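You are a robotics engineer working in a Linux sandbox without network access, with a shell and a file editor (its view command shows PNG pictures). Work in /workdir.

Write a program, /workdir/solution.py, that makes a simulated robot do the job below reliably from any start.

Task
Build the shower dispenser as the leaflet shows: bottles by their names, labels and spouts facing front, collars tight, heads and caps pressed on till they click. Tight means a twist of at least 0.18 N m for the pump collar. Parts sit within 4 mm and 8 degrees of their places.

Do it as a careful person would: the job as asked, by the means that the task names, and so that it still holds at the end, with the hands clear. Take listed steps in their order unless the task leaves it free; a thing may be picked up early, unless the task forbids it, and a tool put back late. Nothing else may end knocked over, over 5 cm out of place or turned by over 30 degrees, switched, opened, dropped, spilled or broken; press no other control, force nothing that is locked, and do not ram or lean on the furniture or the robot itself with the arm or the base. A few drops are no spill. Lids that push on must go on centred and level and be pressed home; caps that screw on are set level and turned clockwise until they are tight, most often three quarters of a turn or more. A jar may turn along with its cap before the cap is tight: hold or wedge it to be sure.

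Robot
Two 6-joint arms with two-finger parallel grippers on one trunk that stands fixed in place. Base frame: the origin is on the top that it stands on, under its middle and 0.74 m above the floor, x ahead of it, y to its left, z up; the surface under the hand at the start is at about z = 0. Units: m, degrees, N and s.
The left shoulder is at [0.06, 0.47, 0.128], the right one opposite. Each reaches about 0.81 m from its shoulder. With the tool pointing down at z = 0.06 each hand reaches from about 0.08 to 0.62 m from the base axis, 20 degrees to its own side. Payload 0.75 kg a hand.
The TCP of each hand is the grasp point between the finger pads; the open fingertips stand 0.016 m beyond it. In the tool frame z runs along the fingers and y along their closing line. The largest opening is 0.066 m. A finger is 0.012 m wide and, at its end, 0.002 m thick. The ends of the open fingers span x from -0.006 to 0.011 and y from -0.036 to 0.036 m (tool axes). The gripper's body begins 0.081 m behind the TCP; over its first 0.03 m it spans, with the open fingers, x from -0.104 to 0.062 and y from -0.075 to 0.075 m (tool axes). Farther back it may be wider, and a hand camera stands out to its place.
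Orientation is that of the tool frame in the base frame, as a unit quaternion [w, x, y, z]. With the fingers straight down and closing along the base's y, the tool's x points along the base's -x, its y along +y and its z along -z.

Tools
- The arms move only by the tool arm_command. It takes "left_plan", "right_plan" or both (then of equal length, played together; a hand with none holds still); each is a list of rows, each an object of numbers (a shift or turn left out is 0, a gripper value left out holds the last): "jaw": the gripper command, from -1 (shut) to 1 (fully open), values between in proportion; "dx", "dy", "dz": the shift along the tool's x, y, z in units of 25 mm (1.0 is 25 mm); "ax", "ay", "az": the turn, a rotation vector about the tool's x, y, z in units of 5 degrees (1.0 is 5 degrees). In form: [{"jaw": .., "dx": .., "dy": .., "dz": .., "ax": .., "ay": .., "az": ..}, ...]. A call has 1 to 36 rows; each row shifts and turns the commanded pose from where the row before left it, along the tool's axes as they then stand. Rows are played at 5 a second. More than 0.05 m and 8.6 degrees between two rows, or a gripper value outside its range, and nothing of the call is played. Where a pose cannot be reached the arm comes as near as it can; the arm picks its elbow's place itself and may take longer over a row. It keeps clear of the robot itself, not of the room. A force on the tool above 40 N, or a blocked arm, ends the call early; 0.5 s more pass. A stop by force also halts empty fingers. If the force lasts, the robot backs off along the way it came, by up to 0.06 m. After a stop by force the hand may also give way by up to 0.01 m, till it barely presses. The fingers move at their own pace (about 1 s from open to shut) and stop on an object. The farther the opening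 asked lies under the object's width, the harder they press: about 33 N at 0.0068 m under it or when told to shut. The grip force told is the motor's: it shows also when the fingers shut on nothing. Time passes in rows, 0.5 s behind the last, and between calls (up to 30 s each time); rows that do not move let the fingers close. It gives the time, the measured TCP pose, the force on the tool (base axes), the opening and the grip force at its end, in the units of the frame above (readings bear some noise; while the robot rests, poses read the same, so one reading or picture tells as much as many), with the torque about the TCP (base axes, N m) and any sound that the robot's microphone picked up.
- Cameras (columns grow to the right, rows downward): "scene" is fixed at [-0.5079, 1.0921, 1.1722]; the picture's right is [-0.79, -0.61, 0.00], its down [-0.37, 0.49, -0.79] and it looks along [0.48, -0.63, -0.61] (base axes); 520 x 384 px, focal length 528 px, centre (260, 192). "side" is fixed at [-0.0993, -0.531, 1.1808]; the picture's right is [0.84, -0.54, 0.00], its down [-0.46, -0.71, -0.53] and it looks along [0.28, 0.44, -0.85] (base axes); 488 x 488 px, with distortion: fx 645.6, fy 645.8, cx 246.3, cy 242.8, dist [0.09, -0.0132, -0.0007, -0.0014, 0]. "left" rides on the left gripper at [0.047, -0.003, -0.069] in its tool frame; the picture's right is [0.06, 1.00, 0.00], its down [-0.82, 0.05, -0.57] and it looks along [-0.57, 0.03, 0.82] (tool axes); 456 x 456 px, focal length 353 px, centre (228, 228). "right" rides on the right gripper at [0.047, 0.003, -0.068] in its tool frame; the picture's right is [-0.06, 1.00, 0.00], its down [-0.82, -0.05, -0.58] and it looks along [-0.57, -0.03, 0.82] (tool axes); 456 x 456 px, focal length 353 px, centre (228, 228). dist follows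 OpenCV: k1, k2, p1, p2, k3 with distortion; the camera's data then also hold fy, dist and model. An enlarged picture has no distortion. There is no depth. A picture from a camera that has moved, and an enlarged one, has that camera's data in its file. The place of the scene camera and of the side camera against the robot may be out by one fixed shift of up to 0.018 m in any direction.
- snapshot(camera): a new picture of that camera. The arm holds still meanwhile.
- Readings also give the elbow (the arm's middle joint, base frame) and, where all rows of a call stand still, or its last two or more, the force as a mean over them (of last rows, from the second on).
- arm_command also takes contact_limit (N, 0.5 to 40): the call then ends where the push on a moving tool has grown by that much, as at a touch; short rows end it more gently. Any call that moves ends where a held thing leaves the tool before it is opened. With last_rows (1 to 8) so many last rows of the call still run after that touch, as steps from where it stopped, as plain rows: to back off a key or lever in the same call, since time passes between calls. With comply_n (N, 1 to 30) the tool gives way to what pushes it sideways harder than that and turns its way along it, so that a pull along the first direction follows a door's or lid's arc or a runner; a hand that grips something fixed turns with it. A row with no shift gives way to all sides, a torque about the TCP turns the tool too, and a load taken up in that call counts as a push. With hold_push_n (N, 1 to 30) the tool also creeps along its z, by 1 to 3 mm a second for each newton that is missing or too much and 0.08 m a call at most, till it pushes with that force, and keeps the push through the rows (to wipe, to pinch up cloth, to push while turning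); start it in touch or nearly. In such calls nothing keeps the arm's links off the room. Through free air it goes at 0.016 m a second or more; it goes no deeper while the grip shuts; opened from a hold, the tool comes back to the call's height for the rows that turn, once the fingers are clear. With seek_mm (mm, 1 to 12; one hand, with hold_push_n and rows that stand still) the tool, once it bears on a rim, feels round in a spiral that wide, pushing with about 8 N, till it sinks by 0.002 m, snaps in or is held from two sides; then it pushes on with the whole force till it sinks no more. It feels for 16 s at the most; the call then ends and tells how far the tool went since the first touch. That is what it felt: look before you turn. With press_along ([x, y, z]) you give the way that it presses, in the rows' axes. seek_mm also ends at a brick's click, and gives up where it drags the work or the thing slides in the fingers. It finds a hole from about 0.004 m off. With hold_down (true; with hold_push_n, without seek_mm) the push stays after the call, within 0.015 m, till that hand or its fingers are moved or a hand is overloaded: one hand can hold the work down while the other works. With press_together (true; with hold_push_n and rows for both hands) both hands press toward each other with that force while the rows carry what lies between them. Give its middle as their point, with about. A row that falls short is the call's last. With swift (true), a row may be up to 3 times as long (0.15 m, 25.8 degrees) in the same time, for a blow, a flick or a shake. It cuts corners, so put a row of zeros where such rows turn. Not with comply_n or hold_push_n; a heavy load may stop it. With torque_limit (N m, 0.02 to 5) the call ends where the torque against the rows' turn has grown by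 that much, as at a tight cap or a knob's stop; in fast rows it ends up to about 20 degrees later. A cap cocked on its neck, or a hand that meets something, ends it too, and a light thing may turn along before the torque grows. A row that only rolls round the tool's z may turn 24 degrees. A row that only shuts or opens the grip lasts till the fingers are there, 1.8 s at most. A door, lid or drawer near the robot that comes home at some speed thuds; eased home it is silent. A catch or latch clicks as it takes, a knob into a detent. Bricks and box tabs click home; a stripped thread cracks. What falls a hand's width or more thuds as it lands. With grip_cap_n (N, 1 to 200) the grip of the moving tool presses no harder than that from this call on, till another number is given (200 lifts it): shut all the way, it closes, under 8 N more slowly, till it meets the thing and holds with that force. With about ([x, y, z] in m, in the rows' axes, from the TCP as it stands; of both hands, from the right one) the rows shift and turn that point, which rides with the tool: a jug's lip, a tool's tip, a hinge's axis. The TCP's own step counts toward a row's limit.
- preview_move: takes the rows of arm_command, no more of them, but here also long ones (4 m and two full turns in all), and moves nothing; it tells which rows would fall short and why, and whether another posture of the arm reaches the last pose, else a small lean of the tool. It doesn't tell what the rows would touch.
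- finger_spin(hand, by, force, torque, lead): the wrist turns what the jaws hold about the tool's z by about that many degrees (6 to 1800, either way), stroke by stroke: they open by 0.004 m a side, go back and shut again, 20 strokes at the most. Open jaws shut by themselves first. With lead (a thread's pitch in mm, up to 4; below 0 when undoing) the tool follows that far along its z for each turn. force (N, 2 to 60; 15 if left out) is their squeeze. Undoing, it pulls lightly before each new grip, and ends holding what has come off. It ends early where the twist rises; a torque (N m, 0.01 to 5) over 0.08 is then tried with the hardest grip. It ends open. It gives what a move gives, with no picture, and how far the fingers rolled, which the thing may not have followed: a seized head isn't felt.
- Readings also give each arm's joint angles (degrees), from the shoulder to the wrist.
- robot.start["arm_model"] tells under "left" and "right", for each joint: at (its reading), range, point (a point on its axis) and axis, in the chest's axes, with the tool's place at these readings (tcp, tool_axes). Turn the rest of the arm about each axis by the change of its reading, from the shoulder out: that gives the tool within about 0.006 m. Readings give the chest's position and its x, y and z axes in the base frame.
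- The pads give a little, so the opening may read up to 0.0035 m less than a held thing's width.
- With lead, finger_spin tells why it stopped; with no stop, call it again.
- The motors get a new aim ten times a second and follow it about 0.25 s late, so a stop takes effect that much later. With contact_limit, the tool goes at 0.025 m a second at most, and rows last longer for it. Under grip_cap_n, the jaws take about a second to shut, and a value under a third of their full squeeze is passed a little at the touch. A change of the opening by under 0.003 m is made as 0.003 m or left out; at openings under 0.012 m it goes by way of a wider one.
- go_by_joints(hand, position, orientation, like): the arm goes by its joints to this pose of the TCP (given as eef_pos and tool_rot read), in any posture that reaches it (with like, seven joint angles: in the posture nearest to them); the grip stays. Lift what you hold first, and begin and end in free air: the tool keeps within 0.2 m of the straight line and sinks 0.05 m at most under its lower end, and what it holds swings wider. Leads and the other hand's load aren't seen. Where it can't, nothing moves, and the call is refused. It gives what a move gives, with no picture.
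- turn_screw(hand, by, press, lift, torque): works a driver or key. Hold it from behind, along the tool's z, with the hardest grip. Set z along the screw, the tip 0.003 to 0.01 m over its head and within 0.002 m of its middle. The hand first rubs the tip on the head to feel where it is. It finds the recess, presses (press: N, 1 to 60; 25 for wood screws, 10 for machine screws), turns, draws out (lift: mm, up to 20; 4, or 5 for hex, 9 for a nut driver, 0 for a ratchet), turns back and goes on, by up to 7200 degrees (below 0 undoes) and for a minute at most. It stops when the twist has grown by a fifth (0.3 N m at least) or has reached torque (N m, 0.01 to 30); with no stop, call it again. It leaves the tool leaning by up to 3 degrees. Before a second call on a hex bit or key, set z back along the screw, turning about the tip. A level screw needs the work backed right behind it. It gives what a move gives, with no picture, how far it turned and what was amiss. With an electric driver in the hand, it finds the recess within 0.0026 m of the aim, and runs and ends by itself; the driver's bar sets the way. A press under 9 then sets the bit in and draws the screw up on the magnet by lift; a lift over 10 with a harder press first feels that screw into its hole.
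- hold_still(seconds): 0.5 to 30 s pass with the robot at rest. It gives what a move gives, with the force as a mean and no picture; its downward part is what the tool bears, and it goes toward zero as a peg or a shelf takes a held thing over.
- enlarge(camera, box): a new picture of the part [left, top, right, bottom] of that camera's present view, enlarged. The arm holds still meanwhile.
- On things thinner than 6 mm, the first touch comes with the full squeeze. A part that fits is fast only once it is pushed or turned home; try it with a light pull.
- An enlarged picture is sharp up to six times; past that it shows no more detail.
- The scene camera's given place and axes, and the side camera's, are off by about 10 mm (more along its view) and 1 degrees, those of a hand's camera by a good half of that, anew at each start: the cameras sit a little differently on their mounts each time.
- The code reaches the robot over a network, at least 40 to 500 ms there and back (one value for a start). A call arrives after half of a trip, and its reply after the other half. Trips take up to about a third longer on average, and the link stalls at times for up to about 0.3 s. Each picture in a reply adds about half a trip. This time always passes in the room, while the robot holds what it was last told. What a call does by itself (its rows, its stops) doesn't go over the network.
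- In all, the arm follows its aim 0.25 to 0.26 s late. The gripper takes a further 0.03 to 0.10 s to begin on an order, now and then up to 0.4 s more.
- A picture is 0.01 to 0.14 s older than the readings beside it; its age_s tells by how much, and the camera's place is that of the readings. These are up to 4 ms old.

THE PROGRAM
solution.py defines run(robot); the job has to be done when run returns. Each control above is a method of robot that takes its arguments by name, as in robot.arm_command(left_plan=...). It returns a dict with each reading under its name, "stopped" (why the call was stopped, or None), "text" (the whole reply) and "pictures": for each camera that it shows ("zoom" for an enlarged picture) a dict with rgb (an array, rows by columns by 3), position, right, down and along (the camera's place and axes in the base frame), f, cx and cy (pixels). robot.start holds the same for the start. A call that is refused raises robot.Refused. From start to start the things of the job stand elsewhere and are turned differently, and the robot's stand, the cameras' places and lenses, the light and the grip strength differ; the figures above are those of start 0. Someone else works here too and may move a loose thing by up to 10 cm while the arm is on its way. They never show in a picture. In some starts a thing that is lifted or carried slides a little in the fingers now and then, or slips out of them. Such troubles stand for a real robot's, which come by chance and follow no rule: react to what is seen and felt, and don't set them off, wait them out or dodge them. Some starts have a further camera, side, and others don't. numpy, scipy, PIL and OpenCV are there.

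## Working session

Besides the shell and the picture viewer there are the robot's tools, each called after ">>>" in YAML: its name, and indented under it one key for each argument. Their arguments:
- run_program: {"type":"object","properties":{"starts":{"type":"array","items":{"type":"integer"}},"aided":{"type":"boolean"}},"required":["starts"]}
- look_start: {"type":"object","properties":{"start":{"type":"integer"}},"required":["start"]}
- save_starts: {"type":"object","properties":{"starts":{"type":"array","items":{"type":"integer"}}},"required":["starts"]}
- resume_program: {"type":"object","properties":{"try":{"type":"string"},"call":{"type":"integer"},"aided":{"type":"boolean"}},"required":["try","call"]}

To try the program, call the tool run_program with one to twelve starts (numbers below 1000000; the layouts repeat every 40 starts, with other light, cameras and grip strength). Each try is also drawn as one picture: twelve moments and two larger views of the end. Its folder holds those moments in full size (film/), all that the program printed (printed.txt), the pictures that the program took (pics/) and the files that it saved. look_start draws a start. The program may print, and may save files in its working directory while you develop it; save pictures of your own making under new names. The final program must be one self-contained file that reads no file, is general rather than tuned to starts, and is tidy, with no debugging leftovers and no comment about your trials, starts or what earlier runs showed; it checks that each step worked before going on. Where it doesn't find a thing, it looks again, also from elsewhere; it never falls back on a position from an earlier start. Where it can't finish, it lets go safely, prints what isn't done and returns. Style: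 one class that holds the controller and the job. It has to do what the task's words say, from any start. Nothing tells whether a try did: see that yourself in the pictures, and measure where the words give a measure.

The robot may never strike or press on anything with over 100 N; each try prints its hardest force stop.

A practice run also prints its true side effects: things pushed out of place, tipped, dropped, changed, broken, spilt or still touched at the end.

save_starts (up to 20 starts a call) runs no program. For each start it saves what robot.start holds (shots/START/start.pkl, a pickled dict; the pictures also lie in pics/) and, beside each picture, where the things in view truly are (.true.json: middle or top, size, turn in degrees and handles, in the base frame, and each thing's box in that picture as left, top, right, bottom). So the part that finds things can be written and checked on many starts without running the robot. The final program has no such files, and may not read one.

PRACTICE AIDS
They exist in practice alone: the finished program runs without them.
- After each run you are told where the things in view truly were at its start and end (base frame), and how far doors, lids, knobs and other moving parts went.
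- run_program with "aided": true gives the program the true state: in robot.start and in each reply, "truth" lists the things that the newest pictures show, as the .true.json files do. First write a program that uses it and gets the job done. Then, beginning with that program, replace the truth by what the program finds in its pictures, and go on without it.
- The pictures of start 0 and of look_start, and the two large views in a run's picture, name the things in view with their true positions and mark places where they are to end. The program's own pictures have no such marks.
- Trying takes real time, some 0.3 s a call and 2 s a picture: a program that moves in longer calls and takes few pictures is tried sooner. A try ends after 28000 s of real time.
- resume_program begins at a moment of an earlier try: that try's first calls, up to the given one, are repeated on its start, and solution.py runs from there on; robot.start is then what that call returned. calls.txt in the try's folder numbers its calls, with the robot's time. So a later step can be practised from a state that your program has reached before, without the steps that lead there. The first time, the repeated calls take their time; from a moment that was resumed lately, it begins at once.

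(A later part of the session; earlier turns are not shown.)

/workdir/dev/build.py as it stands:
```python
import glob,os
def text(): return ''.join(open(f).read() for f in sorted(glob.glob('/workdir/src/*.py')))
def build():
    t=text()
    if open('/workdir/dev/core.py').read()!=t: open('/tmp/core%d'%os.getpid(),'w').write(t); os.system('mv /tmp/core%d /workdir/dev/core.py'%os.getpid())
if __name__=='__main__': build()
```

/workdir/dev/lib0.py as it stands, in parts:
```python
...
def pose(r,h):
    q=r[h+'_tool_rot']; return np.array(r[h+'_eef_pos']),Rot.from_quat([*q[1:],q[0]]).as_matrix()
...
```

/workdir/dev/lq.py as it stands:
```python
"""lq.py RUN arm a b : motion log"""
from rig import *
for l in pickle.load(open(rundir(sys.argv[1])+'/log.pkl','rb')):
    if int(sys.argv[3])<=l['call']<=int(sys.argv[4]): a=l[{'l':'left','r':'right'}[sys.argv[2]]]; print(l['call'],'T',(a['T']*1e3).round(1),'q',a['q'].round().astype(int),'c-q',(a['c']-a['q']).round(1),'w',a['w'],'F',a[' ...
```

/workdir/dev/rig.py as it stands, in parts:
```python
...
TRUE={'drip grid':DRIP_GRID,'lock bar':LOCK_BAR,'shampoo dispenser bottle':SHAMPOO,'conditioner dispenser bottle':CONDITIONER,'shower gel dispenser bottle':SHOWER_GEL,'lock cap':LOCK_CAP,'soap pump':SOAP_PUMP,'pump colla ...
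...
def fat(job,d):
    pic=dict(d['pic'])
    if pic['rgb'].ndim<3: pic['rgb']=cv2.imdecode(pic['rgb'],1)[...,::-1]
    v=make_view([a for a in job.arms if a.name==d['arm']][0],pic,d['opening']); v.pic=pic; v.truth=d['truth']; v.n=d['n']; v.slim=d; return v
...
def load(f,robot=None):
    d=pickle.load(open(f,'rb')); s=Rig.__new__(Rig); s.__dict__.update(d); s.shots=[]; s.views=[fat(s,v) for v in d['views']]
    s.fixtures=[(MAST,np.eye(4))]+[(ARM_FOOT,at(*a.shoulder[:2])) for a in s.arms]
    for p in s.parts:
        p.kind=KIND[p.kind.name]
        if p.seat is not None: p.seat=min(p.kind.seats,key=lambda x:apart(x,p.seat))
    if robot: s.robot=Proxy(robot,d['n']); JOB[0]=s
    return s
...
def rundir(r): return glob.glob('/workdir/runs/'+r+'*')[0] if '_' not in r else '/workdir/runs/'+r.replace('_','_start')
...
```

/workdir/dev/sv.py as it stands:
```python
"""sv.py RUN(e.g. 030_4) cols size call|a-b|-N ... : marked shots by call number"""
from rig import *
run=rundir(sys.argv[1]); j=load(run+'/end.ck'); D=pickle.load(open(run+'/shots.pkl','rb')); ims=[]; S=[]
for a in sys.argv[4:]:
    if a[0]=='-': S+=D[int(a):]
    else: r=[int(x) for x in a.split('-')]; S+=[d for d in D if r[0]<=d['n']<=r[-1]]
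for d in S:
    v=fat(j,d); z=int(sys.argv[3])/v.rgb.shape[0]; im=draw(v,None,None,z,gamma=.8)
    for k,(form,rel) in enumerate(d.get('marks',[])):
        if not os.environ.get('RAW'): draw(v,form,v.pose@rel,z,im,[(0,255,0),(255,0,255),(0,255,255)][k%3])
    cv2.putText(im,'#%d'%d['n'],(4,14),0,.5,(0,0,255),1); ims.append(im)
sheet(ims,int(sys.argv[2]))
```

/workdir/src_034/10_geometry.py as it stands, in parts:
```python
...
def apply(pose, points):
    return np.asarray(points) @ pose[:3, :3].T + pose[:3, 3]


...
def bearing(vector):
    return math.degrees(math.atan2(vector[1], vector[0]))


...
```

```bash
cd /workdir/dev && cat > t2.py <<'E'
"""t2.py RUN name a b : held part, estimate against truth"""
from rig import *
run=rundir(sys.argv[1]); j=load(run+'/end.ck'); D=pickle.load(open(run+'/shots.pkl','rb'))
for d in D:
    if int(sys.argv[3])<=d['n']<=int(sys.argv[4]):
        T=[t for t in d['truth'] if sys.argv[2] in t['name']]; k=TRUE[T[0]['name']]
        m=[r for f,r in d.get('marks',[]) if np.allclose(f.bounds,k.form.bounds,atol=.0012)]
        if m:
            v=fat(j,d); P=v.pose@m[-1]; c=apply(P,k.form.bounds.mean(0)); t=min(T,key=lambda t:norm(c-t['centre']))
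            print(d['n'],'true',t['centre'],t['yaw'],'tilt',t['tilt'],'| est-true',((c-t['centre'])*1e3).round(1),'yaw %.1f'%(bearing(P[:,0])-90),'axis',(P[:2,2]*57.3).round(1))
E
python3 t2.py 034_3 gel 108 290; echo; python3 t2.py 034_9 gel 105 220; python3 sv.py 034_3 5 380 136-157 ; cp ../view/a.png ../view/b.png; python3 sv.py 034_9 5 380 115-160; python3 -c "
import cv2,numpy as np
cv2.imwrite('../view/a.png',np.vstack([cv2.imread('../view/b.png'),cv2.imread('../view/a.png')]))"
```

```text
109 true [0.395, 0.131, 0.056] -55.0 tilt 0 | est-true [-5.5  0.4 -0.3] yaw -55.4 axis [-0.  -0.3]
114 true [0.396, 0.132, 0.056] -55.0 tilt 0 | est-true [-5.1 -0.7 -0.3] yaw -55.3 axis [-0.8  0.5]
130 true [0.396, 0.131, 0.056] -53.0 tilt 0 | est-true [-5.4  0.8  0.1] yaw -53.7 axis [-0.  -0.2]
132 true [0.396, 0.131, 0.056] -53.0 tilt 0 | est-true [-5.3  0.5 -0.3] yaw -53.3 axis [-0.1 -0.3]
137 true [0.396, 0.131, 0.056] -53.0 tilt 0 | est-true [-5.1  0.1  0.4] yaw -53.6 axis [-0.4  0.4]
141 true [0.3, -0.071, 0.203] -90.0 tilt 1 | est-true [-5.   0.6 -1.5] yaw -89.7 axis [0.4 0.7]
144 true [0.3, -0.072, 0.104] -90.0 tilt 2 | est-true [-6.2  0.4 -1.2] yaw -89.9 axis [0.4 0.2]
156 true [0.3, -0.069, 0.105] -90.0 tilt 6 | est-true [-6.1 -0.7 -1.4] yaw -89.7 axis [ 0.4 -4.3]
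168 true [0.3, -0.069, 0.104] -90.0 tilt 4 | est-true [-5.3  0.  -0. ] yaw -90.2 axis [ 0.4 -4.1]
178 true [0.302, -0.072, 0.104] -90.0 tilt 2 | est-true [-6.2 -0.6  0.7] yaw -90.5 axis [0.6 1.1]
190 true [0.299, -0.07, 0.101] -89.0 tilt 6 | est-true [-5.8  1.9  1.2] yaw -89.5 axis [ 0.4 -8.8]
199 true [0.302, -0.07, 0.104] -90.0 tilt 2 | est-true [-6.3  0.5  0.1] yaw -89.5 axis [-0.5  0.7]
209 true [0.184, 0.317, 0.083] 60.0 tilt 1 | est-true [-4.8  0.5 -0.2] yaw 59.3 axis [-0.   0.5]
222 true [0.184, 0.32, 0.056] 61.0 tilt 0 | est-true [-5.   0.1 -1.5] yaw 60.2 axis [-0.1  0. ]
224 true [0.184, 0.32, 0.056] 61.0 tilt 0 | est-true [-4.8  0.1 -0.7] yaw 60.6 axis [-0.1  0.1]
229 true [0.184, 0.32, 0.056] 61.0 tilt 0 | est-true [-5.1  1.  -1.7] yaw 60.9 axis [-0.5 -1.3]
234 true [0.303, -0.068, 0.206] -91.0 tilt 1 | est-true [-5.3 -0.  -2.1] yaw -90.6 axis [0.5 0.4]
237 true [0.3, -0.071, 0.1] -90.0 tilt 2 | est-true [-6.6 -2.4 -4.2] yaw -90.3 axis [0.7 3.4]
251 true [0.302, -0.068, 0.111] -90.0 tilt 9 | est-true [-6.7 -3.9 -3.2] yaw -90.3 axis [-0.6  0.9]
264 true [0.3, -0.066, 0.109] -90.0 tilt 12 | est-true [-5.8 -1.1  3.1] yaw -89.8 axis [ -0.  -12.6]
276 true [0.302, -0.069, 0.099] -90.0 tilt 1 | est-true [-5.4 -0.6  3.7] yaw -90.2 axis [ 0.  -0.9]
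290 true [0.299, -0.069, 0.097] -90.0 tilt 1 | est-true [-6.1 -0.2  3.6] yaw -89.9 axis [ 0.5 -1. ]

110 true [0.455, 0.11, 0.056] -81.0 tilt 0 | est-true [-3.1  1.7 -1.2] yaw -80.7 axis [ 0.2 -0.1]
112 true [0.455, 0.11, 0.056] -81.0 tilt 0 | est-true [-3.1  1.7 -0.9] yaw -81.3 axis [ 0.6 -0.1]
120 true [0.455, 0.11, 0.056] -81.0 tilt 0 | est-true [-3.9  1.6 -0.6] yaw -81.1 axis [ 0.7 -0.1]
124 true [0.302, -0.073, 0.175] -90.0 tilt 2 | est-true [-3.5  6.  23.2] yaw -90.2 axis [-0.1 -1. ]
127 true [0.301, -0.077, 0.089] -90.0 tilt 3 | est-true [-3.9  5.7 22.2] yaw -90.4 axis [-0.9  0.7]
135 true [0.301, -0.076, 0.088] -89.0 tilt 6 | est-true [-3.4  1.7  2.9] yaw -89.6 axis [0.2 6.6]
147 true [0.302, -0.074, 0.09] -89.0 tilt 6 | est-true [-3.2  2.1 -0.3] yaw -90.0 axis [0.4 6.5]
160 true [0.3, -0.068, 0.09] -90.0 tilt 1 | est-true [-1.7  1.   0.1] yaw -90.4 axis [ 0.3 -1. ]
167 true [0.296, -0.07, 0.093] -90.0 tilt 1 | est-true [-1.8  1.9  0.4] yaw -90.4 axis [ 0.4 -0.9]
175 true [0.3, -0.07, 0.092] -90.0 tilt 1 | est-true [-2.2  1.4  0.3] yaw -90.0 axis [ 0.1 -0.7]
188 true [0.182, 0.326, 0.08] 106.0 tilt 20 | est-true [-2.6  1.1 -0.8] yaw -253.8 axis [  6.5 -18.2]
203 true [0.183, 0.319, 0.056] 105.0 tilt 0 | est-true [-2.4  1.7 -1.6] yaw -255.1 axis [-0.2  0. ]
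205 true [0.183, 0.319, 0.056] 105.0 tilt 0 | est-true [-2.6  1.7 -1.4] yaw -255.1 axis [-0.2 -0. ]
210 true [0.184, 0.319, 0.056] 105.0 tilt 0 | est-true [-3.5  2.3 -1.8] yaw -254.8 axis [ 1.1 -0.8]
215 true [0.299, -0.07, 0.2] -90.0 tilt 1 | est-true [-1.4  2.1  0.1] yaw -90.4 axis [-0.8  0.3]
218 true [0.299, -0.073, 0.106] -91.0 tilt 2 | est-true [-2.1  1.   0.1] yaw -90.5 axis [0. 0.]
```

View /workdir/view/a.png

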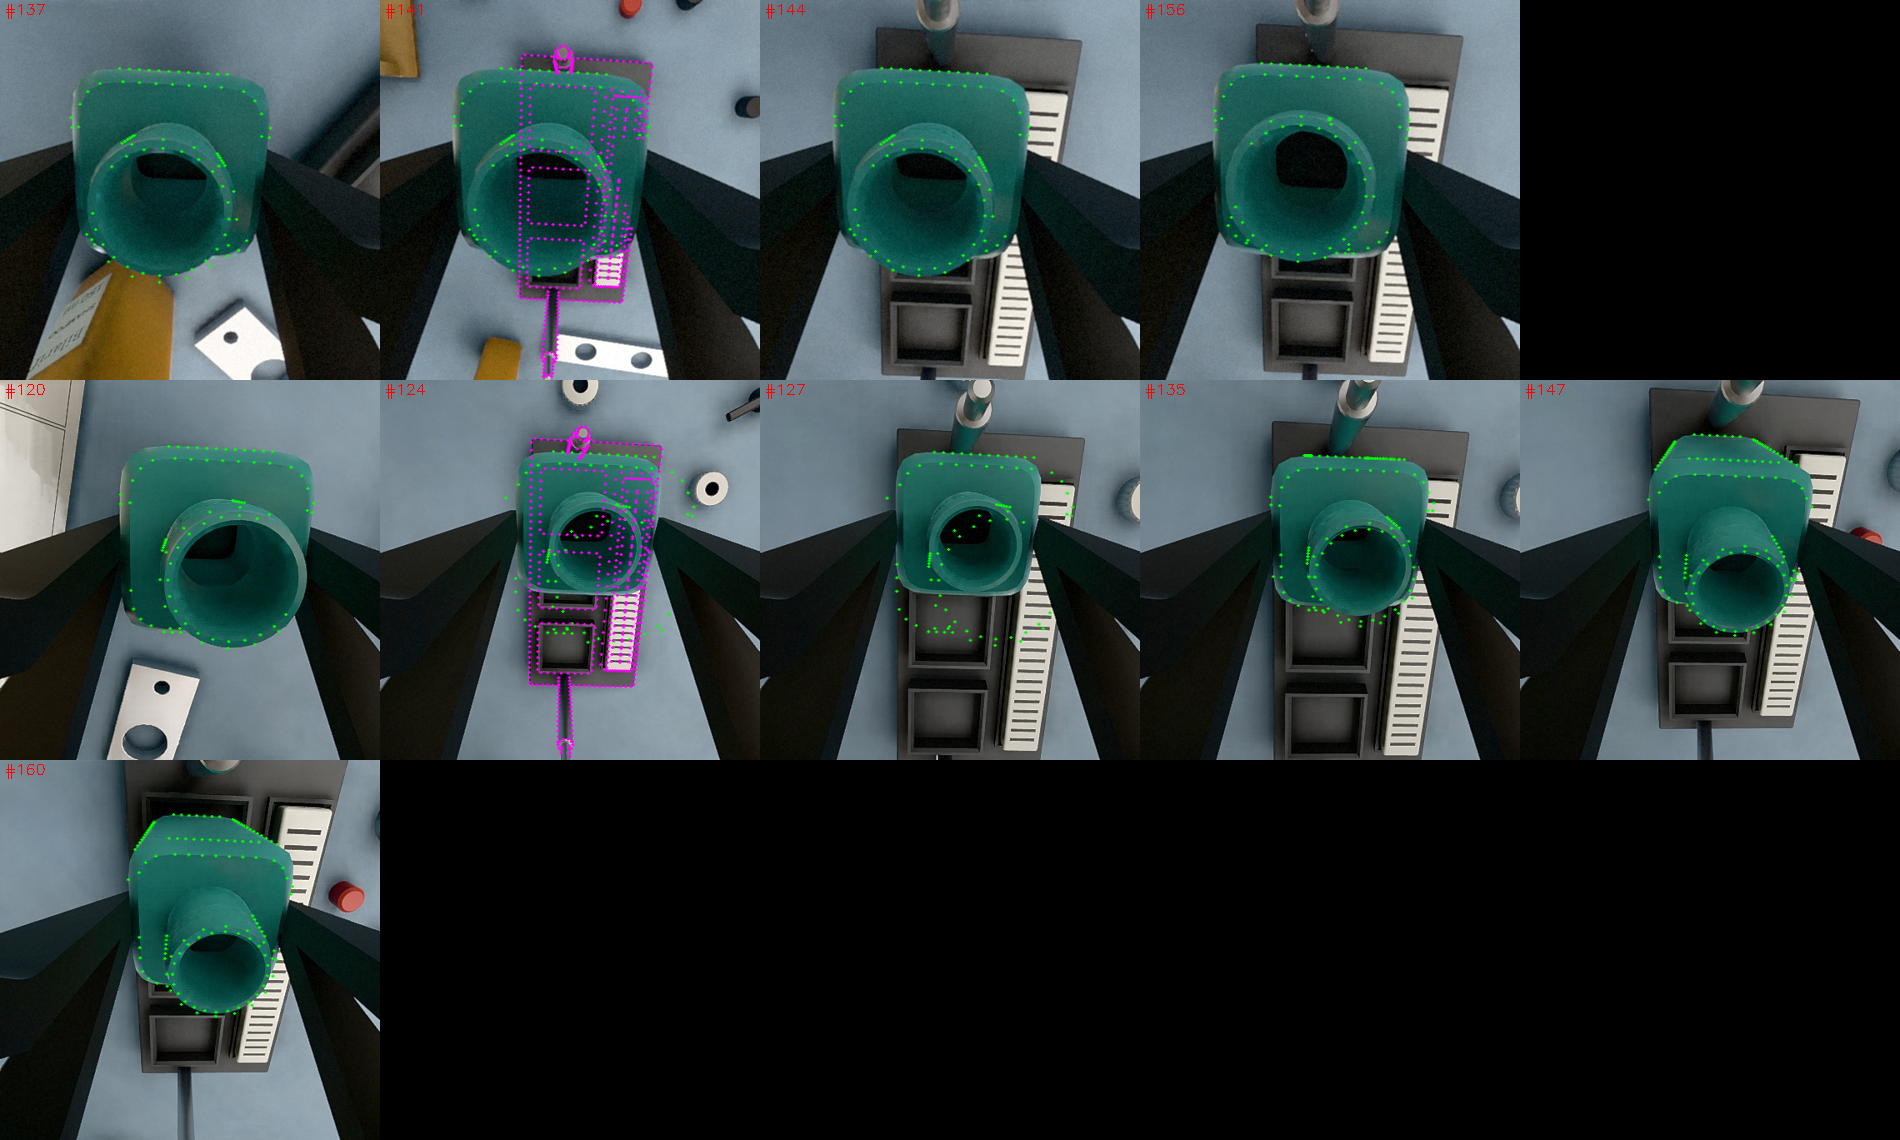

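```bash
cd /workdir && cat > dev/lr.sh <<'E'
#!/bin/bash
# lr.sh RUN_S a b : log lines in a range of calls
awk -F'[# ]' -v a=$2 -v b=$3 '$2>=a && $2<=b' /workdir/runs/${1/_/_start}/log.txt | tr -s ' ' | cut -c1-${W:-130}
E
chmod +x dev/lr.sh; dev/lr.sh 034_3 1140 1195; cd dev; python3 t2.py 034_3 head 1140 1237; echo; ./lr.sh 034_9 1030 1135; python3 t2.py 034_9 head 1030 1214; ./lr.sh 034_5 895 925; python3 lq.py 034_5 r 899 912
```

```text
#1140 lower [ 0.3 1. 11.8] -> [ 1.2 -1.6 5.3 -0.6 -0.4 -0.1] 
#1148 HEARD snap arm_command
#1148 push grip 8 [-0.1 0.1 -2.2 1. 0.6 0.1] [-0.9, 3.0, 18.1] True
#1153 sight_dispenser fit [ 0.4 -0.2 -0.1 -0. 0. -0.3] q0.78 n227 
#1153 sits refit [-0.7 0.4 -0.8 0.7 -0.3 0.1] q0.57 n86 
#1153 INSTALL pump head 0.00 t2513
#1157 plan right 300 10 0.15 [ 66 2 133 1 34 -14] 
#1160 still_there examine [ 0.7 0.8 -0.2 0.1 0. 0.5] q0.62 n85 c0.80
#1162 still_there examine [-0.1 -0.4 0.3 0.1 0. 0.5] q0.67 n83 c0.75
#1167 grip [-0.1 0.2 0.2 0.8 -0.4 2. ] q0.68 w0.0199 
#1171 grip [-0.3 -0.3 0.2 0. 0.2 -0.2] q0.66 w0.0199 
#1171 sight_dispenser fit [ 0.5 0.8 -0.9 -0.1 -0.3 0.3] q0.67 n427 
#1174 grip [-0.4 0.1 0.1 0.8 -0.5 0.7] q0.66 w0.0199 
#1174 aim refit [-0. 0.2 0. -0. -0. -0. ] q0.65 n67 
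#1184 lower [ 0.2 1.5 15.6] -> [ 0.1 0.8 5.8 0.7 -0.3 0.2] 
#1192 HEARD snap arm_command
#1192 push grip 8 [-0.3 -0.3 -7.8 -1.6 0.8 0. ] [-2.6, -4.0, 15.7] True
1153 true [0.283, 0.07, 0.162] -92.0 tilt 3 | est-true [-4.5  1.5 -1.1] yaw -92.9 axis [-0.3 -0.7]
1160 true [0.183, -0.194, 0.009] -46.0 tilt 0 | est-true [-4.4  2.3 -0.4] yaw -45.5 axis [ 0. -0.]
1162 true [0.183, -0.194, 0.009] -46.0 tilt 0 | est-true [-4.4  1.9 -0.1] yaw -45.0 axis [ 0.  -0.1]
1167 true [0.183, -0.194, 0.009] -46.0 tilt 0 | est-true [-4.4  2.3 -0.5] yaw -47.2 axis [-0.5 -0.3]
1171 true [0.281, -0.004, 0.209] -92.0 tilt 1 | est-true [-5.2  1.8 -0.7] yaw -92.8 axis [ 0.2 -0.3]
1174 true [0.28, -0.001, 0.183] -92.0 tilt 0 | est-true [-4.8  2.1 -0.8] yaw -93.6 axis [-0.9  0.5]
1197 true [0.28, -0.005, 0.162] -79.0 tilt 0 | est-true [-5.2  2.5 -1.3] yaw -83.8 axis [-1.  -0.3]
1202 true [0.296, -0.353, 0.009] -87.0 tilt 0 | est-true [-3.7  2.1  0.1] yaw -87.9 axis [-0.  0.]
1204 true [0.296, -0.353, 0.009] -87.0 tilt 0 | est-true [-3.7  2.1  0.4] yaw -87.7 axis [-0.   0.2]
1209 true [0.296, -0.352, 0.009] -87.0 tilt 0 | est-true [-3.5  1.4  0.1] yaw -87.8 axis [0.1 0.3]
1213 true [0.277, -0.075, 0.209] -92.0 tilt 1 | est-true [-5.   1.3 -0.5] yaw -92.5 axis [ 0.1 -0.1]
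1216 true [0.277, -0.072, 0.185] -92.0 tilt 0 | est-true [-5.1  1.3 -0.3] yaw -92.5 axis [0.2 0.4]
1234 true [0.277, -0.073, 0.162] -92.0 tilt 1 | est-true [-4.8  1.5  0.2] yaw -91.9 axis [0.3 0.9]

#1030 INSTALL pump head 0.07 t1908
#1034 plan left 120 -20 1.39 [ -79 57 38 -17 69 -135] 
#1037 still_there examine [-0.5 -1. -0.9 0. 0. 0.1] q0.92 n81 c0.97
#1039 still_there examine [ 0.2 -0. 0. 0.1 0. -0.1] q0.80 n84 c0.97
#1046 grip [-0.4 -0. 0.2 1.5 -0.5 -5.4] q0.77 w0.0196 SLID
#1051 grip [-0.3 -0.1 -0.6 -0.1 0.3 0.2] q0.22 w0.0193 
#1051 sight_dispenser fit [-1.4 -0.9 0.5 -0. 0.2 -0.9] q0.82 n229 
#1054 grip [ 0.1 0.8 -0.4 0.2 -0.2 -0.2] q0.29 w0.0193 
#1054 aim refit [ 0.3 1. -0. -0. 0. -0. ] q0.97 n9 
#1059 lower [ 0.1 -0.2 14.3] -> [ 0.4 -0.6 10.9 -0.4 -0.7 -0.4] BLOCKED
#1061 grip [ -3.3 -0.3 4. -10.3 0. 27.9] q0.41 w0.0193 SLID
#1061 aim refit [-0. 0.2 -0. -0. -0. 0. ] q0.88 n11 
#1068 lower [ 0.1 0.1 15. ] -> [ 0.5 -0. 6.1 -0.6 -0.8 0.2] 
#1074 push grip 6 [ 0.4 1.2 -5.7 1. 0.6 0.2] [2.4, 0.7, 14.7] False
#1076 HEARD thud arm_command
#1079 sight_dispenser fit [-0.5 -0.3 0.1 -0.1 0.1 -0.1] q0.78 n754 
#1079 sits refit [ 1.5 1.4 -1.4 -0.7 -0. 0.5] q0.30 n77 
#1082 press refit [-4.6 1.6 -0.2 -0.2 -1.4 0.1] q0.22 n81 
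#1082 TROUBLE the pump head is no longer on its seat
#1084 SEARCH pump head
#1090 found (0.458 0.295 0.000 y28 t0)
#1092 plan left 285 0 0.02 [-22 25 96 -3 58 -66] 
#1095 still_there examine [ 1. 0.1 -0.5 0. 0. 0.8] q0.68 n91 c0.97
#1097 still_there examine [ 0. -0.1 -0. 0.1 0. -0. ] q0.79 n89 c0.96
#1104 grip [-0.1 -0.2 -0.4 -0.9 0. 0.1] q0.75 w0.0196 
#1108 grip [ 0.1 -0. -0.1 -1.2 0. 0.2] q0.72 w0.0196 
#1108 sight_dispenser fit [-0.1 0.3 -0.1 0.1 0. -0. ] q0.71 n279 
#1111 grip [-0.2 0. 0.1 -0.7 0.1 0. ] q0.67 w0.0196 
#1111 aim refit [ 0.3 -0.1 -0. 0. 0. -0. ] q0.78 n26 
#1118 lower [ 0.6 0.1 14.7] -> [ 0.1 0. 4.9 -0.5 -0.4 0.1] 
#1125 HEARD snap arm_command
#1125 push grip 7 [-0.1 0.2 -0.4 0.3 0.2 0.1] [2.1, -1.6, 18.4] True
#1130 sight_dispenser fit [ 0.3 0.1 -0.1 0. -0.1 -0.1] q0.69 n225 
#1130 sits refit [ 0.5 0.1 -0.1 0.4 0.1 -0. ] q0.69 n85 
#1130 INSTALL pump head 0.00 t2082
#1134 plan right 300 10 0.17 [ 46 8 124 -8 38 27] 
1037 true [0.142, -0.164, 0.009] 120.0 tilt 0 | est-true [-2.7  1.9 -1. ] yaw -240.4 axis [-0. -0.]
1039 true [0.142, -0.164, 0.009] 120.0 tilt 0 | est-true [-2.5  1.8 -1. ] yaw -240.5 axis [ 0.  -0.1]
1046 true [0.142, -0.163, 0.009] 125.0 tilt 0 | est-true [-3.1  2.2 -1.3] yaw -235.0 axis [ 0.1 -0.7]
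1051 true [0.277, 0.076, 0.199] -71.0 tilt 62 | est-true [-5.4  2.8  9.1] yaw -87.2 axis [0.  0.3]
1054 true [0.28, 0.076, 0.177] -72.0 tilt 62 | est-true [-5.   1.6  9.5] yaw -87.6 axis [ 0.4 -0.2]
1061 true [0.279, 0.076, 0.178] -72.0 tilt 62 | est-true [-5.3  9.5  4.3] yaw -117.7 axis [0.5 0. ]
1079 true [0.45, 0.286, 0.009] -61.0 tilt 0 | est-true [-174.6 -206.2  156.6] yaw -87.5 axis [0.  0.8]
1082 true [0.45, 0.286, 0.009] -61.0 tilt 0 | est-true [-181.  -206.2  157.5] yaw -87.9 axis [-1.4  0.2]
1095 true [0.45, 0.286, 0.009] -61.0 tilt 0 | est-true [-3.5  2.  -0.5] yaw -61.0 axis [ 0.  -0.1]
1097 true [0.45, 0.286, 0.009] -61.0 tilt 0 | est-true [-3.5  1.8 -0.6] yaw -61.0 axis [ 0.1 -0.2]
1104 true [0.45, 0.286, 0.009] -62.0 tilt 0 | est-true [-3.4  1.8 -0.1] yaw -61.1 axis [ 0.7 -0.8]
1108 true [0.278, 0.078, 0.21] -88.0 tilt 1 | est-true [-3.2  2.6  0.2] yaw -88.0 axis [ 0.2 -0.7]
1111 true [0.276, 0.075, 0.185] -89.0 tilt 2 | est-true [-2.6  1.7  0.5] yaw -88.2 axis [ 0.3 -0.9]
1130 true [0.277, 0.076, 0.162] -88.0 tilt 2 | est-true [-2.6  2.6 -0.1] yaw -88.1 axis [-0.  -0.4]
1137 true [0.302, -0.228, 0.009] -96.0 tilt 0 | est-true [-1.1  4.  -0.9] yaw -94.9 axis [-0.  -0.1]
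1139 true [0.302, -0.228, 0.009] -96.0 tilt 0 | est-true [-0.9  3.9 -0.8] yaw -94.8 axis [-0.  -0.1]
1145 true [0.303, -0.228, 0.009] -96.0 tilt 0 | est-true [-1.9  3.2  0.2] yaw -95.2 axis [ 0.3 -0.4]
1149 true [0.278, 0.004, 0.207] -89.0 tilt 1 | est-true [-3.   2.  -0.3] yaw -88.0 axis [ 0.5 -0.5]
1152 true [0.28, 0.006, 0.186] -89.0 tilt 2 | est-true [-2.3  2.7 -0.1] yaw -88.5 axis [ 0.1 -0.6]
1172 true [0.279, 0.005, 0.163] -89.0 tilt 3 | est-true [-2.5  1.9 -0.7] yaw -87.6 axis [-0.6  1.8]
1177 true [0.214, -0.227, 0.009] -85.0 tilt 0 | est-true [-1.9  3.7 -0.7] yaw -84.4 axis [-0.  -0.1]
1179 true [0.214, -0.227, 0.009] -85.0 tilt 0 | est-true [-1.6  3.9 -0.8] yaw -84.4 axis [-0.  -0.1]
1184 true [0.214, -0.227, 0.009] -85.0 tilt 0 | est-true [-1.5  3.3  0. ] yaw -84.8 axis [ 0.5 -0.8]
1188 true [0.281, -0.067, 0.206] -89.0 tilt 1 | est-true [-2.5  2.6  0.1] yaw -88.4 axis [ 0.2 -1.1]
1191 true [0.282, -0.067, 0.186] -89.0 tilt 2 | est-true [-2.8  2.8 -0.4] yaw -88.2 axis [ 0.3 -0. ]
1211 true [0.282, -0.071, 0.163] -78.0 tilt 2 | est-true [-2.5  2.9 -1.8] yaw -77.6 axis [-0.6  0.3]
#900 tighten refit [ 2.5 -5.9 0.2 0.6 0.3 0. ] q0.81 n29 
#907 stroke -153:0.07 -81:0.06 w0.0175 False
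#909 STOP stopped in row 1 (right hand): the force on the tool passed its limit at 45 N (the readings are from after the
#909 TROUBLE stopped in row 1 (right hand): the force on the tool passed its limit at 45 N (the readings are from after the stop);
#915 tighten refit [ 3.5 -5.3 -1.9 0.8 0.1 -0. ] q0.61 n34 
#925 stroke -153:0.04 -81:0.03 -9:0.09 63:0.03 135:0.06 w0.0310 False
899 T [301.5 -20.2 162.4] q [  62   31   57    1   90 -155] c-q [ 0.1 -0.5  0.6  0.  -0.9 -0.1] w 0.0409 F [-3.6, -6.4, -2.3]
901 T [301.2 -25.4 159.7] q [  62   29   61    1   87 -155] c-q [-0.4 -1.   1.1 -0.1 -0.6 -0.2] w 0.0403 F [2.5, 10.2, 7.3]
902 T [301.5 -25.6 159.5] q [  62   29   61    1   87 -155] c-q [-0.6  1.9  1.2 -0.2 -0.2 -0.2] w 0.0399 F [-3.0, 1.6, 17.9]
903 T [301.6 -25.8 159.3] q [  62   29   61    1   87 -155] c-q [-0.8  3.   1.2 -0.3 -0.  -0.2] w 0.0396 F [-2.8, 3.6, 26.0]
904 T [301.7 -25.7 159.2] q [  62   29   61    1   87 -155] c-q [-1.   4.   1.1 -0.3  0.3 -0.1] w 0.0396 F [-5.6, 0.6, 29.4]
905 T [305.  -29.3 159.1] q [  61   29   61    0   87 -155] c-q [-0.6  3.9  1.3  0.  -0.4 -0.3] w 0.0294 F [-3.4, -0.4, 31.4]
906 T [305.  -29.3 159.1] q [  61   29   61    0   88 -153] c-q [-0.6  3.8  1.4  0.1 -0.5  0.1] w 0.0294 F [-4.2, -1.9, 31.3]
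907 T [303.5 -31.8 158.5] q [ 61  29  61   1  89 -81] c-q [-0.4  3.7  1.7 -0.5 -1.6 -0.1] w 0.0175 F [-10.0, -14.0, 26.9]
908 T [304.9 -32.7 158.9] q [ 61  30  61   1  89 -81] c-q [-0.8  3.4  1.4 -0.1 -0.2 -0.5] w 0.0112 F [-3.7, 0.3, 25.3]
909 T [302.  -36.5 159.4] q [ 61  30  61   1  90 -81] c-q [-0.8  3.5  1.4 -0.2 -1.5 -0.4] w 0.0337 F [0.9, 1.0, 1.9]
910 T [302.  -36.4 159.4] q [ 61  30  61   1  90 -81] c-q [ 0.  -0.   0.1 -0.1 -0.   0.2] w 0.0419 F [-1.6, -3.2, -1.1]
911 T [309.5 -40.1 169.8] q [ 60  33  52   1  99 -81] c-q [-0.   0.5 -0.  -0.  -0.   0.3] w 0.0419 F [-3.0, -5.4, -2.9]
912 T [302.8 -20.7 184.7] q [  62   33   50    1   96 -154] c-q [ 0.2 -2.9  0.3  0.  -0.2 -0.5] w 0.0419 F [7.3, 13.4, 4.0]
```

```bash
cd /workdir/dev && python3 lq.py 034_3 r 1176 1196; ./lr.sh 034_9 1172 1214;  python3 lq.py 034_9 r 1196 1210; cd ..; for s in 0 1 3 5 6 7 9 10; do echo "== $s"; awk '/INSTALL/{b=($0~/head|cap/); if(b) printf "\n%s ",$4} b&&/ plan /{printf "[%s %s %s] ",$3,$4,$5} b&&/push/{$1="";$2=""; printf "%s ",$0} b&&/sits/{$1=$2=$3="";printf "sits%s ",$0}' runs/034_start$s/log.txt | tr -s ' '; done | cut -c1-230
```

```text
1176 T [291.1   0.  188.7] q [66 29 57 -7 84 32] c-q [-0.  -2.1 -0.4 -0.1  0.1  0.3] w 0.0199 F [3.1, 7.0, 1.2]
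1177 T [290.8  -0.3 188.8] q [66 29 58 -7 84 32] c-q [-0.  -2.  -0.2 -0.1 -0.1  0.3] w 0.0199 F [3.2, 8.3, 3.0]
1178 T [290.6  -1.2 181.6] q [66 29 58 -7 84 32] c-q [ 0.  -0.5 -0.5 -0.  -0.2  0.2] w 0.0199 F [-1.2, -3.0, 0.0]
1179 T [290.4   1.3 186.7] q [66 29 58 -7 84 32] c-q [ 0.1 -2.5 -0.6 -0.1 -0.   0.1] w 0.0199 F [4.8, 8.2, 0.1]
1180 T [289.3  -0.8 182. ] q [66 28 59 -7 83 32] c-q [ 0.1 -2.2 -0.7 -0.1  0.2  0.1] w 0.0199 F [5.1, 13.1, 3.8]
1181 T [289.6  -0.9 180.6] q [66 28 59 -7 83 32] c-q [ 0.1 -0.4 -0.2 -0.  -0.3  0.2] w 0.0199 F [0.0, -1.9, 2.6]
1182 T [289.8   0.4 178.6] q [66 28 60 -7 82 32] c-q [ 0.1 -0.3 -0.2  0.   0.2  0.3] w 0.0199 F [1.9, 3.8, 8.8]
1183 T [290.    0.1 177. ] q [66 28 61 -7 81 32] c-q [-0.  -0.1 -0.4 -0.1  0.3  0.3] w 0.0199 F [2.7, 4.7, 11.2]
1184 T [290.2   0.6 176.9] q [66 28 61 -7 81 32] c-q [-0.  -0.1  0.2 -0.  -0.1  0.3] w 0.0199 F [2.3, 7.5, 15.3]
1185 T [290.   -0.7 176.7] q [66 28 60 -7 82 32] c-q [ 0.   0.3 -0.6 -0.   0.2  0.2] w 0.0199 F [-1.2, -3.8, 5.3]
1186 T [290.3  -0.2 176.6] q [66 29 60 -7 82 32] c-q [0.  0.7 0.1 0.  0.3 0.2] w 0.0199 F [2.6, 5.3, 16.3]
1187 T [290.1  -0.4 176.2] q [66 29 60 -7 82 32] c-q [0.  1.1 0.  0.1 0.4 0.3] w 0.0199 F [2.0, 5.4, 18.0]
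1188 T [290.   -0.6 175.6] q [66 28 60 -7 82 32] c-q [-0.1  1.6 -0.1  0.3  0.6  0.2] w 0.0199 F [0.8, 0.4, 16.8]
1189 T [290.1  -0.8 175.4] q [66 28 60 -7 82 32] c-q [-0.   2.1 -0.1  0.3  0.7  0.2] w 0.0199 F [-0.1, 0.4, 18.3]
1190 T [290.1  -0.9 174.6] q [66 29 60 -7 82 32] c-q [0.  2.3 0.1 0.3 0.4 0.3] w 0.0202 F [-2.5, -6.7, 16.6]
1191 T [290.1  -0.4 171.3] q [66 29 60 -7 82 32] c-q [0.  2.4 0.1 0.4 0.6 0.3] w 0.0199 F [-0.7, -1.4, 18.9]
1192 T [289.9  -0.5 163.3] q [66 30 60 -7 83 32] c-q [ 0.   2.1 -0.   0.3  0.6  0.2] w 0.0193 F [-2.6, -4.0, 15.7]
1193 T [289.9  -0.4 163.2] q [66 30 60 -7 83 32] c-q [-0.  -0.6 -0.1  0.   0.1  0.1] w 0.0193 F [1.3, 2.8, 6.1]
1194 T [289.9  -0.9 161.8] q [66 30 60 -7 82 32] c-q [ 0.  -0.6 -0.4 -0.   0.2  0.1] w 0.0311 F [1.7, 3.8, 3.7]
1195 T [282.7  -4.7 215.5] q [67 30 50 -6 93 32] c-q [ 0.2 -0.7 -0.5 -0.2 -0.2  0.2] w 0.0311 F [-1.0, -2.7, -0.6]
1196 T [282.7  -4.6 215.5] q [67 30 50 -6 93 32] c-q [ 0.2 -0.7 -0.4 -0.2 -0.2  0.2] w 0.0661 F [0.0, -3.0, 0.2]
#1172 sight_dispenser fit [-0.2 -0. 0.2 -0.2 0.1 -0.1] q0.70 n205 
#1172 sits refit [ 0.2 0. 0.2 -1.7 -0.7 0.8] q0.54 n85 
#1172 INSTALL pump head -0.07 t2148
#1174 plan right 300 0 0.02 [ 57 4 129 -2 46 21] 
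#1177 still_there examine [ 1.1 1.2 -0.6 0.1 -0. -0.9] q0.68 n79 c0.99
#1179 still_there examine [ 0.3 0.2 -0. 0.1 -0. -0. ] q0.79 n84 c0.99
#1184 grip [ 0.3 -0.6 -0.7 -0.8 0. 0.2] q0.73 w0.0199 
#1188 grip [ 0.2 0.1 0.4 -0.8 -0.2 0.1] q0.70 w0.0199 
#1188 sight_dispenser fit [ 0.6 0.1 -0.3 -0.2 0. 0.4] q0.70 n343 
#1191 grip [-0.1 0.2 -0.2 -0.5 -0. 0.2] q0.66 w0.0199 
#1191 aim refit [ 0.1 -0.1 -0. 0. 0. 0. ] q0.68 n29 
#1199 lower [-0.3 -0.5 15. ] -> [-0.1 -0.3 5.3 0.1 -0.1 0.1] 
#1206 HEARD snap arm_command
#1206 push grip 7 [ 0.2 -0.1 -3.1 -0.9 0.7 -0.3] [1.0, 1.9, 18.8] True
#1211 sight_dispenser fit [-0.4 0. -0.7 -0.1 0.1 0. ] q0.79 n292 
#1211 sits refit [ 0.2 -0.3 -0.1 -0.2 -0.7 10.4] q0.76 n79 
#1213 DONE
#1214 VERDICT 16 seen, worst 2.7 mm 10 deg; BAD(1) pump head 3mm 10deg
#1214 real 2541 cpu 100
1196 T [296.7 -63.2 180.7] q [61 24 66 -4 91 30] c-q [-0.  -0.4 -0.2  0.1 -0.1  0.1] w 0.0199 F [-0.7, -2.7, 0.2]
1197 T [296.  -62.9 177. ] q [61 24 67 -4 90 30] c-q [ 0.  -0.4 -0.3  0.1 -0.1  0.1] w 0.0199 F [4.2, 6.0, 7.3]
1198 T [296.2 -62.9 175.1] q [61 24 67 -4 90 30] c-q [ 0.1 -0.3 -0.2  0.1 -0.1  0.1] w 0.0199 F [-1.1, -2.3, 1.8]
1199 T [296.2 -62.7 174.7] q [61 24 67 -4 90 30] c-q [ 0.  -0.3  0.2  0.1 -0.5  0.2] w 0.0199 F [3.8, 7.4, 13.9]
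1200 T [296.  -62.8 174.3] q [61 24 67 -4 90 30] c-q [-0.   0.4 -0.1  0.2  0.   0.2] w 0.0199 F [-0.8, -0.5, 8.1]
1201 T [296.  -62.9 174.3] q [61 24 67 -4 90 30] c-q [ 0.   0.8 -0.6  0.1  0.1  0.2] w 0.0199 F [-4.8, -8.1, 6.5]
1202 T [296.2 -62.4 174.3] q [61 24 67 -4 90 30] c-q [ 0.   1.1 -0.4  0.1  0.1  0.2] w 0.0199 F [-0.6, -1.3, 13.6]
1203 T [296.1 -62.6 173.8] q [61 24 67 -4 90 30] c-q [ 0.   1.4  0.2  0.1 -0.   0.2] w 0.0199 F [-0.6, -1.8, 15.0]
1204 T [296.  -62.5 172.4] q [61 24 67 -4 90 30] c-q [-0.   1.6  0.3  0.2 -0.1  0.1] w 0.0199 F [-4.4, -7.9, 14.7]
1205 T [296.7 -62.4 167.3] q [61 25 67 -4 90 30] c-q [-0.1  1.4  0.4  0.1 -0.1 -0.1] w 0.0193 F [-1.3, -1.7, 15.6]
1206 T [296.5 -62.5 166.4] q [61 25 67 -4 90 30] c-q [ 0.1  1.6  0.4  0.  -0.1 -0.1] w 0.0193 F [1.0, 1.9, 18.8]
1207 T [296.5 -62.6 166.2] q [61 25 67 -4 90 30] c-q [ 0.  -0.4 -0.   0.1 -0.   0.1] w 0.0193 F [3.8, 7.6, 12.1]
1208 T [295.9 -63.6 164.4] q [61 25 68 -4 90 30] c-q [ 0.  -0.4 -0.4  0.1  0.1  0. ] w 0.0311 F [1.9, 3.8, 3.5]
1209 T [296.4 -61.  219.5] q [ 61  26  55  -4 101  30] c-q [ 0.1 -0.5 -0.4  0.1 -0.1  0.2] w 0.0311 F [-5.6, -9.8, -3.5]
1210 T [296.6 -60.9 219.6] q [ 61  26  55  -4 101  30] c-q [ 0.1 -0.5 -0.4  0.2 -0.   0.2] w 0.0661 F [-4.9, -8.9, -4.9]
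== 0

cap [left 165 0] sits [ 1.1 -0.3 -0.7 0.2 0. 0. ] q0.66 n44 
cap [right 225 0] sits [ 1.1 0.3 -0.7 -0.2 -0.1 -0. ] q0.77 n44 
head [left 240 30] sits [ 0.5 -0.6 0.6 -1.6 0.4 0.8] q0.58 n83 tips 7 [ 0.5 -0.1 1.1 0.9 0.5 -0.6] [-4.8, 6.8, 18.3] True 
head [right 300 20] sits [ 2. 0.3 -1. 1.6 1. 2.7] q0.62 n84 tips 7 [ 0.6 -0.4 0.7 0.8 0.2 -0.4] [-1.6, 6.6, 17.2] True 
head [right 300 10] sits [-0.1 0.7 -1.2 0.4 -1.2 -0.8] q0.56 n87 tips 6 [ 0.8 0.2 0.6 -0.8 -0.1 -0.7] [-4.4, -11.3, 11.4] True == 1

cap [left 180 0] sits [-0.6 0.6 -0. 0. -0.6 0. ] q0.80 n53 tips 5 [ 0.2 0.3 0.5 0.1 -0.2 -0.1] [0.7, 0.4, 16.3] True 
cap [right 15 0] sits [-0.7 1. 0.4 0.7 -0.4 -0. ] q0.86 n54 
head [right 270 0] grip 5 [-0.1 0. -0.6 -0.5 0.4 -0.1] [-2.9, -5.0, 12.6] True sits [ 0.6 0.2 -0.8 0.4 -1. -0.3] q0.68 n75 
head [right 60 0] grip 7 [ 0.2 0.4 -0.6 -0.7 0.2 -0.1] [1.2, 1.5, 19.6] True sits [ 0.2 0.5 -1.6 0.5 0.7 -0.6] q0.75 n93 
head [right 75 -10] grip 6 [ 0. 0.3 -0.4 -0.5 0.4 -0.3] [1.3, -0.1, 16.0] True sits [-0.5 -0.2 -1. -0.7 1.3 -0.5] q0.69 n90 == 3

cap [left 120 0] sits [ 0.7 0. -0.8 -0. 0.4 0. ] q0.73 n44 tips 6 [-0.1 -0.3 0.1 0.1 -0.1 -0.4] [1.3, -2.0, 25.9] True 
cap [right 105 0] sits [ 0.4 1. 1.8 -0.5 0.1 -0. ] q0.92 n54 tips 4 [ 0.1 0.4 0.3 0.3 -0.1 -0. ] [4.0, 7.2, 13.2] True 
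head [left 240 10] grip 8 [-0.1 0.1 -2.2 1. 0.6 0.1] [-0.9, 3.0, 18.1] True sits [-0.7 0.4 -0.8 0.7 -0.3 0.1] q0.57 n86 
head [right 300 10] grip 8 [-0.3 -0.3 -7.8 -1.6 0.8 0. ] [-2.6, -4.0, 15.7] True sits [-0.1 -0.6 -0.6 0.5 -0.7 8.9] q0.50 n86 
head [right 240 0] grip 6 [-0.2 -0.1 -0.3 -0.5 0.4 0. ] [-0.3, -0.1, 18.8] True sits [ 0.3 0.6 0.2 -0.9 0.5 0.7] q0.71 n91 == 5

cap [left 315 0] sits [ 0.4 -0.5 0.7 -0. -0.6 0. ] q0.82 n44 tips 5 [-0. 0.2 0.8 -0.1 -0.1 -0.1] [0.8, 0.5, 19.3] True 
cap [right 225 0] sits [ 0.8 -0. 0.2 -0.5 0. -0. ] q0.80 n54 tips 5 [ 0.6 -0.3 0.2 -0.5 -0.2 -0.3] [-0.7, -4.8, 14.8] True 
head [left 120 10] [left 105 10] grip 6 [ 0.4 -0.2 -1.6 0.7 0.5 -0.3] [1.0, -0.3, 19.0] True sits [ 0.6 -0.3 -0.3 0. 1.2 -0.6] q0.76 n91 
head [right 300 20] grip 8 [-0.3 0.3 -1.7 -0.8 0.6 -0.4] [1.1, 1.5, 25.6] True sits [-0.7 0.8 -1.1 1. -0.6 1.1] q0.64 n84 
head [right 90 0] grip 6 [-0.1 -0.2 -0.8 -0.5 0.3 -0.1] [-1.2, -2.3, 13.8] True sits [ 0. -1.1 -1.4 -0.7 1. -1. ] q0.84 n92 == 6

cap [left 195 10] sits [ 0.9 -0.1 0.8 -0.1 -0.1 -0. ] q0.79 n54 tips 2 [ 0.4 0.2 0.6 -0. -0. -0.3] [4.3, -3.6, 15.8] True 
cap [right 225 0] sits [ 1. 0.5 -0.5 -0. 0. -0. ] q0.74 n44 
head [right 120 -10] sits [-0. -0.1 -1.7 -0.1 0.7 0.6] q0.74 n88 tips 8 [ 0.7 -0.6 0. 0.6 0.3 0. ] [-0.1, 2.7, 22.4] True 
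head [right 240 0] sits [ 0.2 -0.6 -4.2 -0.2 1.3 0.1] q0.62 n91 tips 5 [ 0. 0.1 0.6 -0.3 -0. -0.2] [0.9, 0.3, 17.6] True 
head [right 300 -10] sits [-1. -0.3 -0.8 0.7 -0.7 0.4] q0.80 n78 tips 7 [ 0.1 -0.1 0.4 -0.8 0.2 0. ] [-3.5, -8.0, 16.6] True == 7

cap [left 60 -10] sits [ 0.9 -0.4 -0.6 -0.4 0.3 -0. ] q0.89 n44 
cap [right 300 -10] sits [ 0.9 0.4 0.6 1.5 -0.1 0. ] q0.93 n49 tips 5 [ 0. 0.2 0.4 -0. 0.3 -0.1] [-2.5, -1.1, 16.0] True 
head [right 105 -10] grip 6 [-0.3 -0.5 -0.9 -0.5 0.3 -0.1] [-5.1, -7.4, 12.1] True sits [ 0.3 0.4 -1.2 0.5 0.7 -0.1] q0.83 n86 
head [right 240 0] grip 7 [-0. 0.1 0.6 -0.5 0.2 -0.1] [2.2, 5.1, 23.7] True sits [ 1.3 -0.1 -0.7 -0.6 -0.5 0.3] q0.67 n80 
head [right 300 -30] [right 60 0] grip 7 [ 0.1 0.3 -1.1 -0.8 0.4 -0.2] [-0.2, 1.2, 21.2] True sits [-0.7 0.4 -1.9 0.5 0.9 -1.4] q0.77 n91 == 9

cap [left 180 0] sits [ 0.9 -0.3 0. 0.2 -0.2 -0. ] q0.76 n54 tips 6 [-0. -0. -0.2 0.3 0.2 0.2] [-2.8, 3.9, 17.7] True 
cap [right 75 0] sits [ 0. 0.9 -0.5 -0.2 -0.4 0. ] q0.77 n54 tips 4 [-0.5 0.6 0.7 0.1 0.2 0.1] [-2.4, -1.2, 12.5] True 
head [left 120 -20] grip 6 [ 0.4 1.2 -5.7 1. 0.6 0.2] [2.4, 0.7, 14.7] False sits [ 1.5 1.4 -1.4 -0.7 -0. 0.5] q0.30 n77 [left 285 0] grip 7 [-0.1 0.2 -0.4 0.3 0.2 0.1] [2.1, -1.6, 18.4] True sits [ 0.5 0.1 -0.1 0.4 0.1 -0. ] q0.6
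head [right 300 10] grip 5 [-0.4 -1.3 -0.2 -0.4 0.1 -0.1] [4.7, 9.7, 19.8] True sits [ 0.2 0. 0.2 -1.7 -0.7 0.8] q0.54 n85 
head [right 300 0] grip 7 [ 0.2 -0.1 -3.1 -0.9 0.7 -0.3] [1.0, 1.9, 18.8] True sits [ 0.2 -0.3 -0.1 -0.2 -0.7 10.4] q0.76 n79 == 10

cap [left 210 0] sits [-0.8 0.5 0. 0.4 -0.7 -0. ] q0.84 n54 tips 6 [ 0.6 0.3 0.7 0. -0.1 0. ] [4.2, -5.5, 27.8] True 
cap [right 15 0] sits [-0.3 0.7 -0.9 0.3 -0.5 -0. ] q0.74 n54 
head [right 90 -20] sits [-0.2 0.1 -2.1 0.2 -0.2 0.1] q0.75 n65 tips 5 [-0.2 1. 0.4 0.4 0.1 -0.2] [-1.1, 5.0, 13.8] True 
head [right 90 0] sits [-1.1 0.3 -1.6 0. 0.5 0.3] q0.74 n92 tips 7 [ 0.2 -0.4 0.8 -0.6 0.2 -0.5] [-3.5, -6.9, 15.7] True 
head [right 285 0] sits [ 0.9 0.4 -0.6 1. 0.7 -0. ] q0.75 n91 tips 8 [ 0.4 -0.4 1.1 -0.8 0.3 -0.5] [-1.1, -4.1, 21.9] True 
```

```bash
cd /workdir/dev && python3 sv.py 034_9 5 380 1039-1061; cp ../view/a.png ../view/b.png; python3 sv.py 034_5 5 380 870-915; python3 -c "
import cv2,numpy as np
cv2.imwrite('../view/a.png',np.vstack([cv2.imread('../view/b.png'),cv2.imread('../view/a.png')]))"; ./lr.sh 034_5 822 899
```

```text
#827 INSTALL pump collar -0.07 t1577
#831 plan right 75 0 0.00 [ 37 3 130 1 46 -130] 
#834 still_there examine [ 0.1 -0.1 0. 0. -0. 0. ] q0.81 n48 c0.87
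#836 still_there examine [ 0.2 0.1 0.1 -0. -0. -0. ] q1.00 n48 c0.85
#841 grip [-0.4 0.8 0.3 0.2 0. 0. ] q0.97 w0.0314 
#846 grip [-0.4 -1.2 -0.3 -0.3 -0. -0. ] q0.94 w0.0310 
#846 sight_dispenser fit [-1.1 2.2 -0. -0.3 0.1 0.8] q0.67 n195 
#849 grip [0.3 0.4 0.3 0.1 0. 0. ] q0.89 w0.0310 
#861 lower [-0.1 -0.4 38.6] -> [ 0.2 -0.1 8.6 0.2 0. 0. ] 
#866 sight_dispenser fit [ 0. 0.1 0.2 0.1 -0.1 0. ] q0.80 n232 
#866 sits refit [ 0.4 -0.1 0.3 -0.3 -0.4 -0. ] q0.84 n33 
#871 tighten refit [ 0.1 -0.5 0.6 -0.2 -0.3 0. ] q0.94 n31 
#879 stroke -153:0.05 -81:0.05 -9:0.02 63:0.03 135:0.09 w0.0307 False
#886 tighten refit [ 0.3 0.1 -0.1 -0.2 -0.1 0. ] q0.95 n31 
#893 stroke -154:0.03 -81:0.05 -10:0.10 63:0.06 135:0.07 w0.0310 False
```

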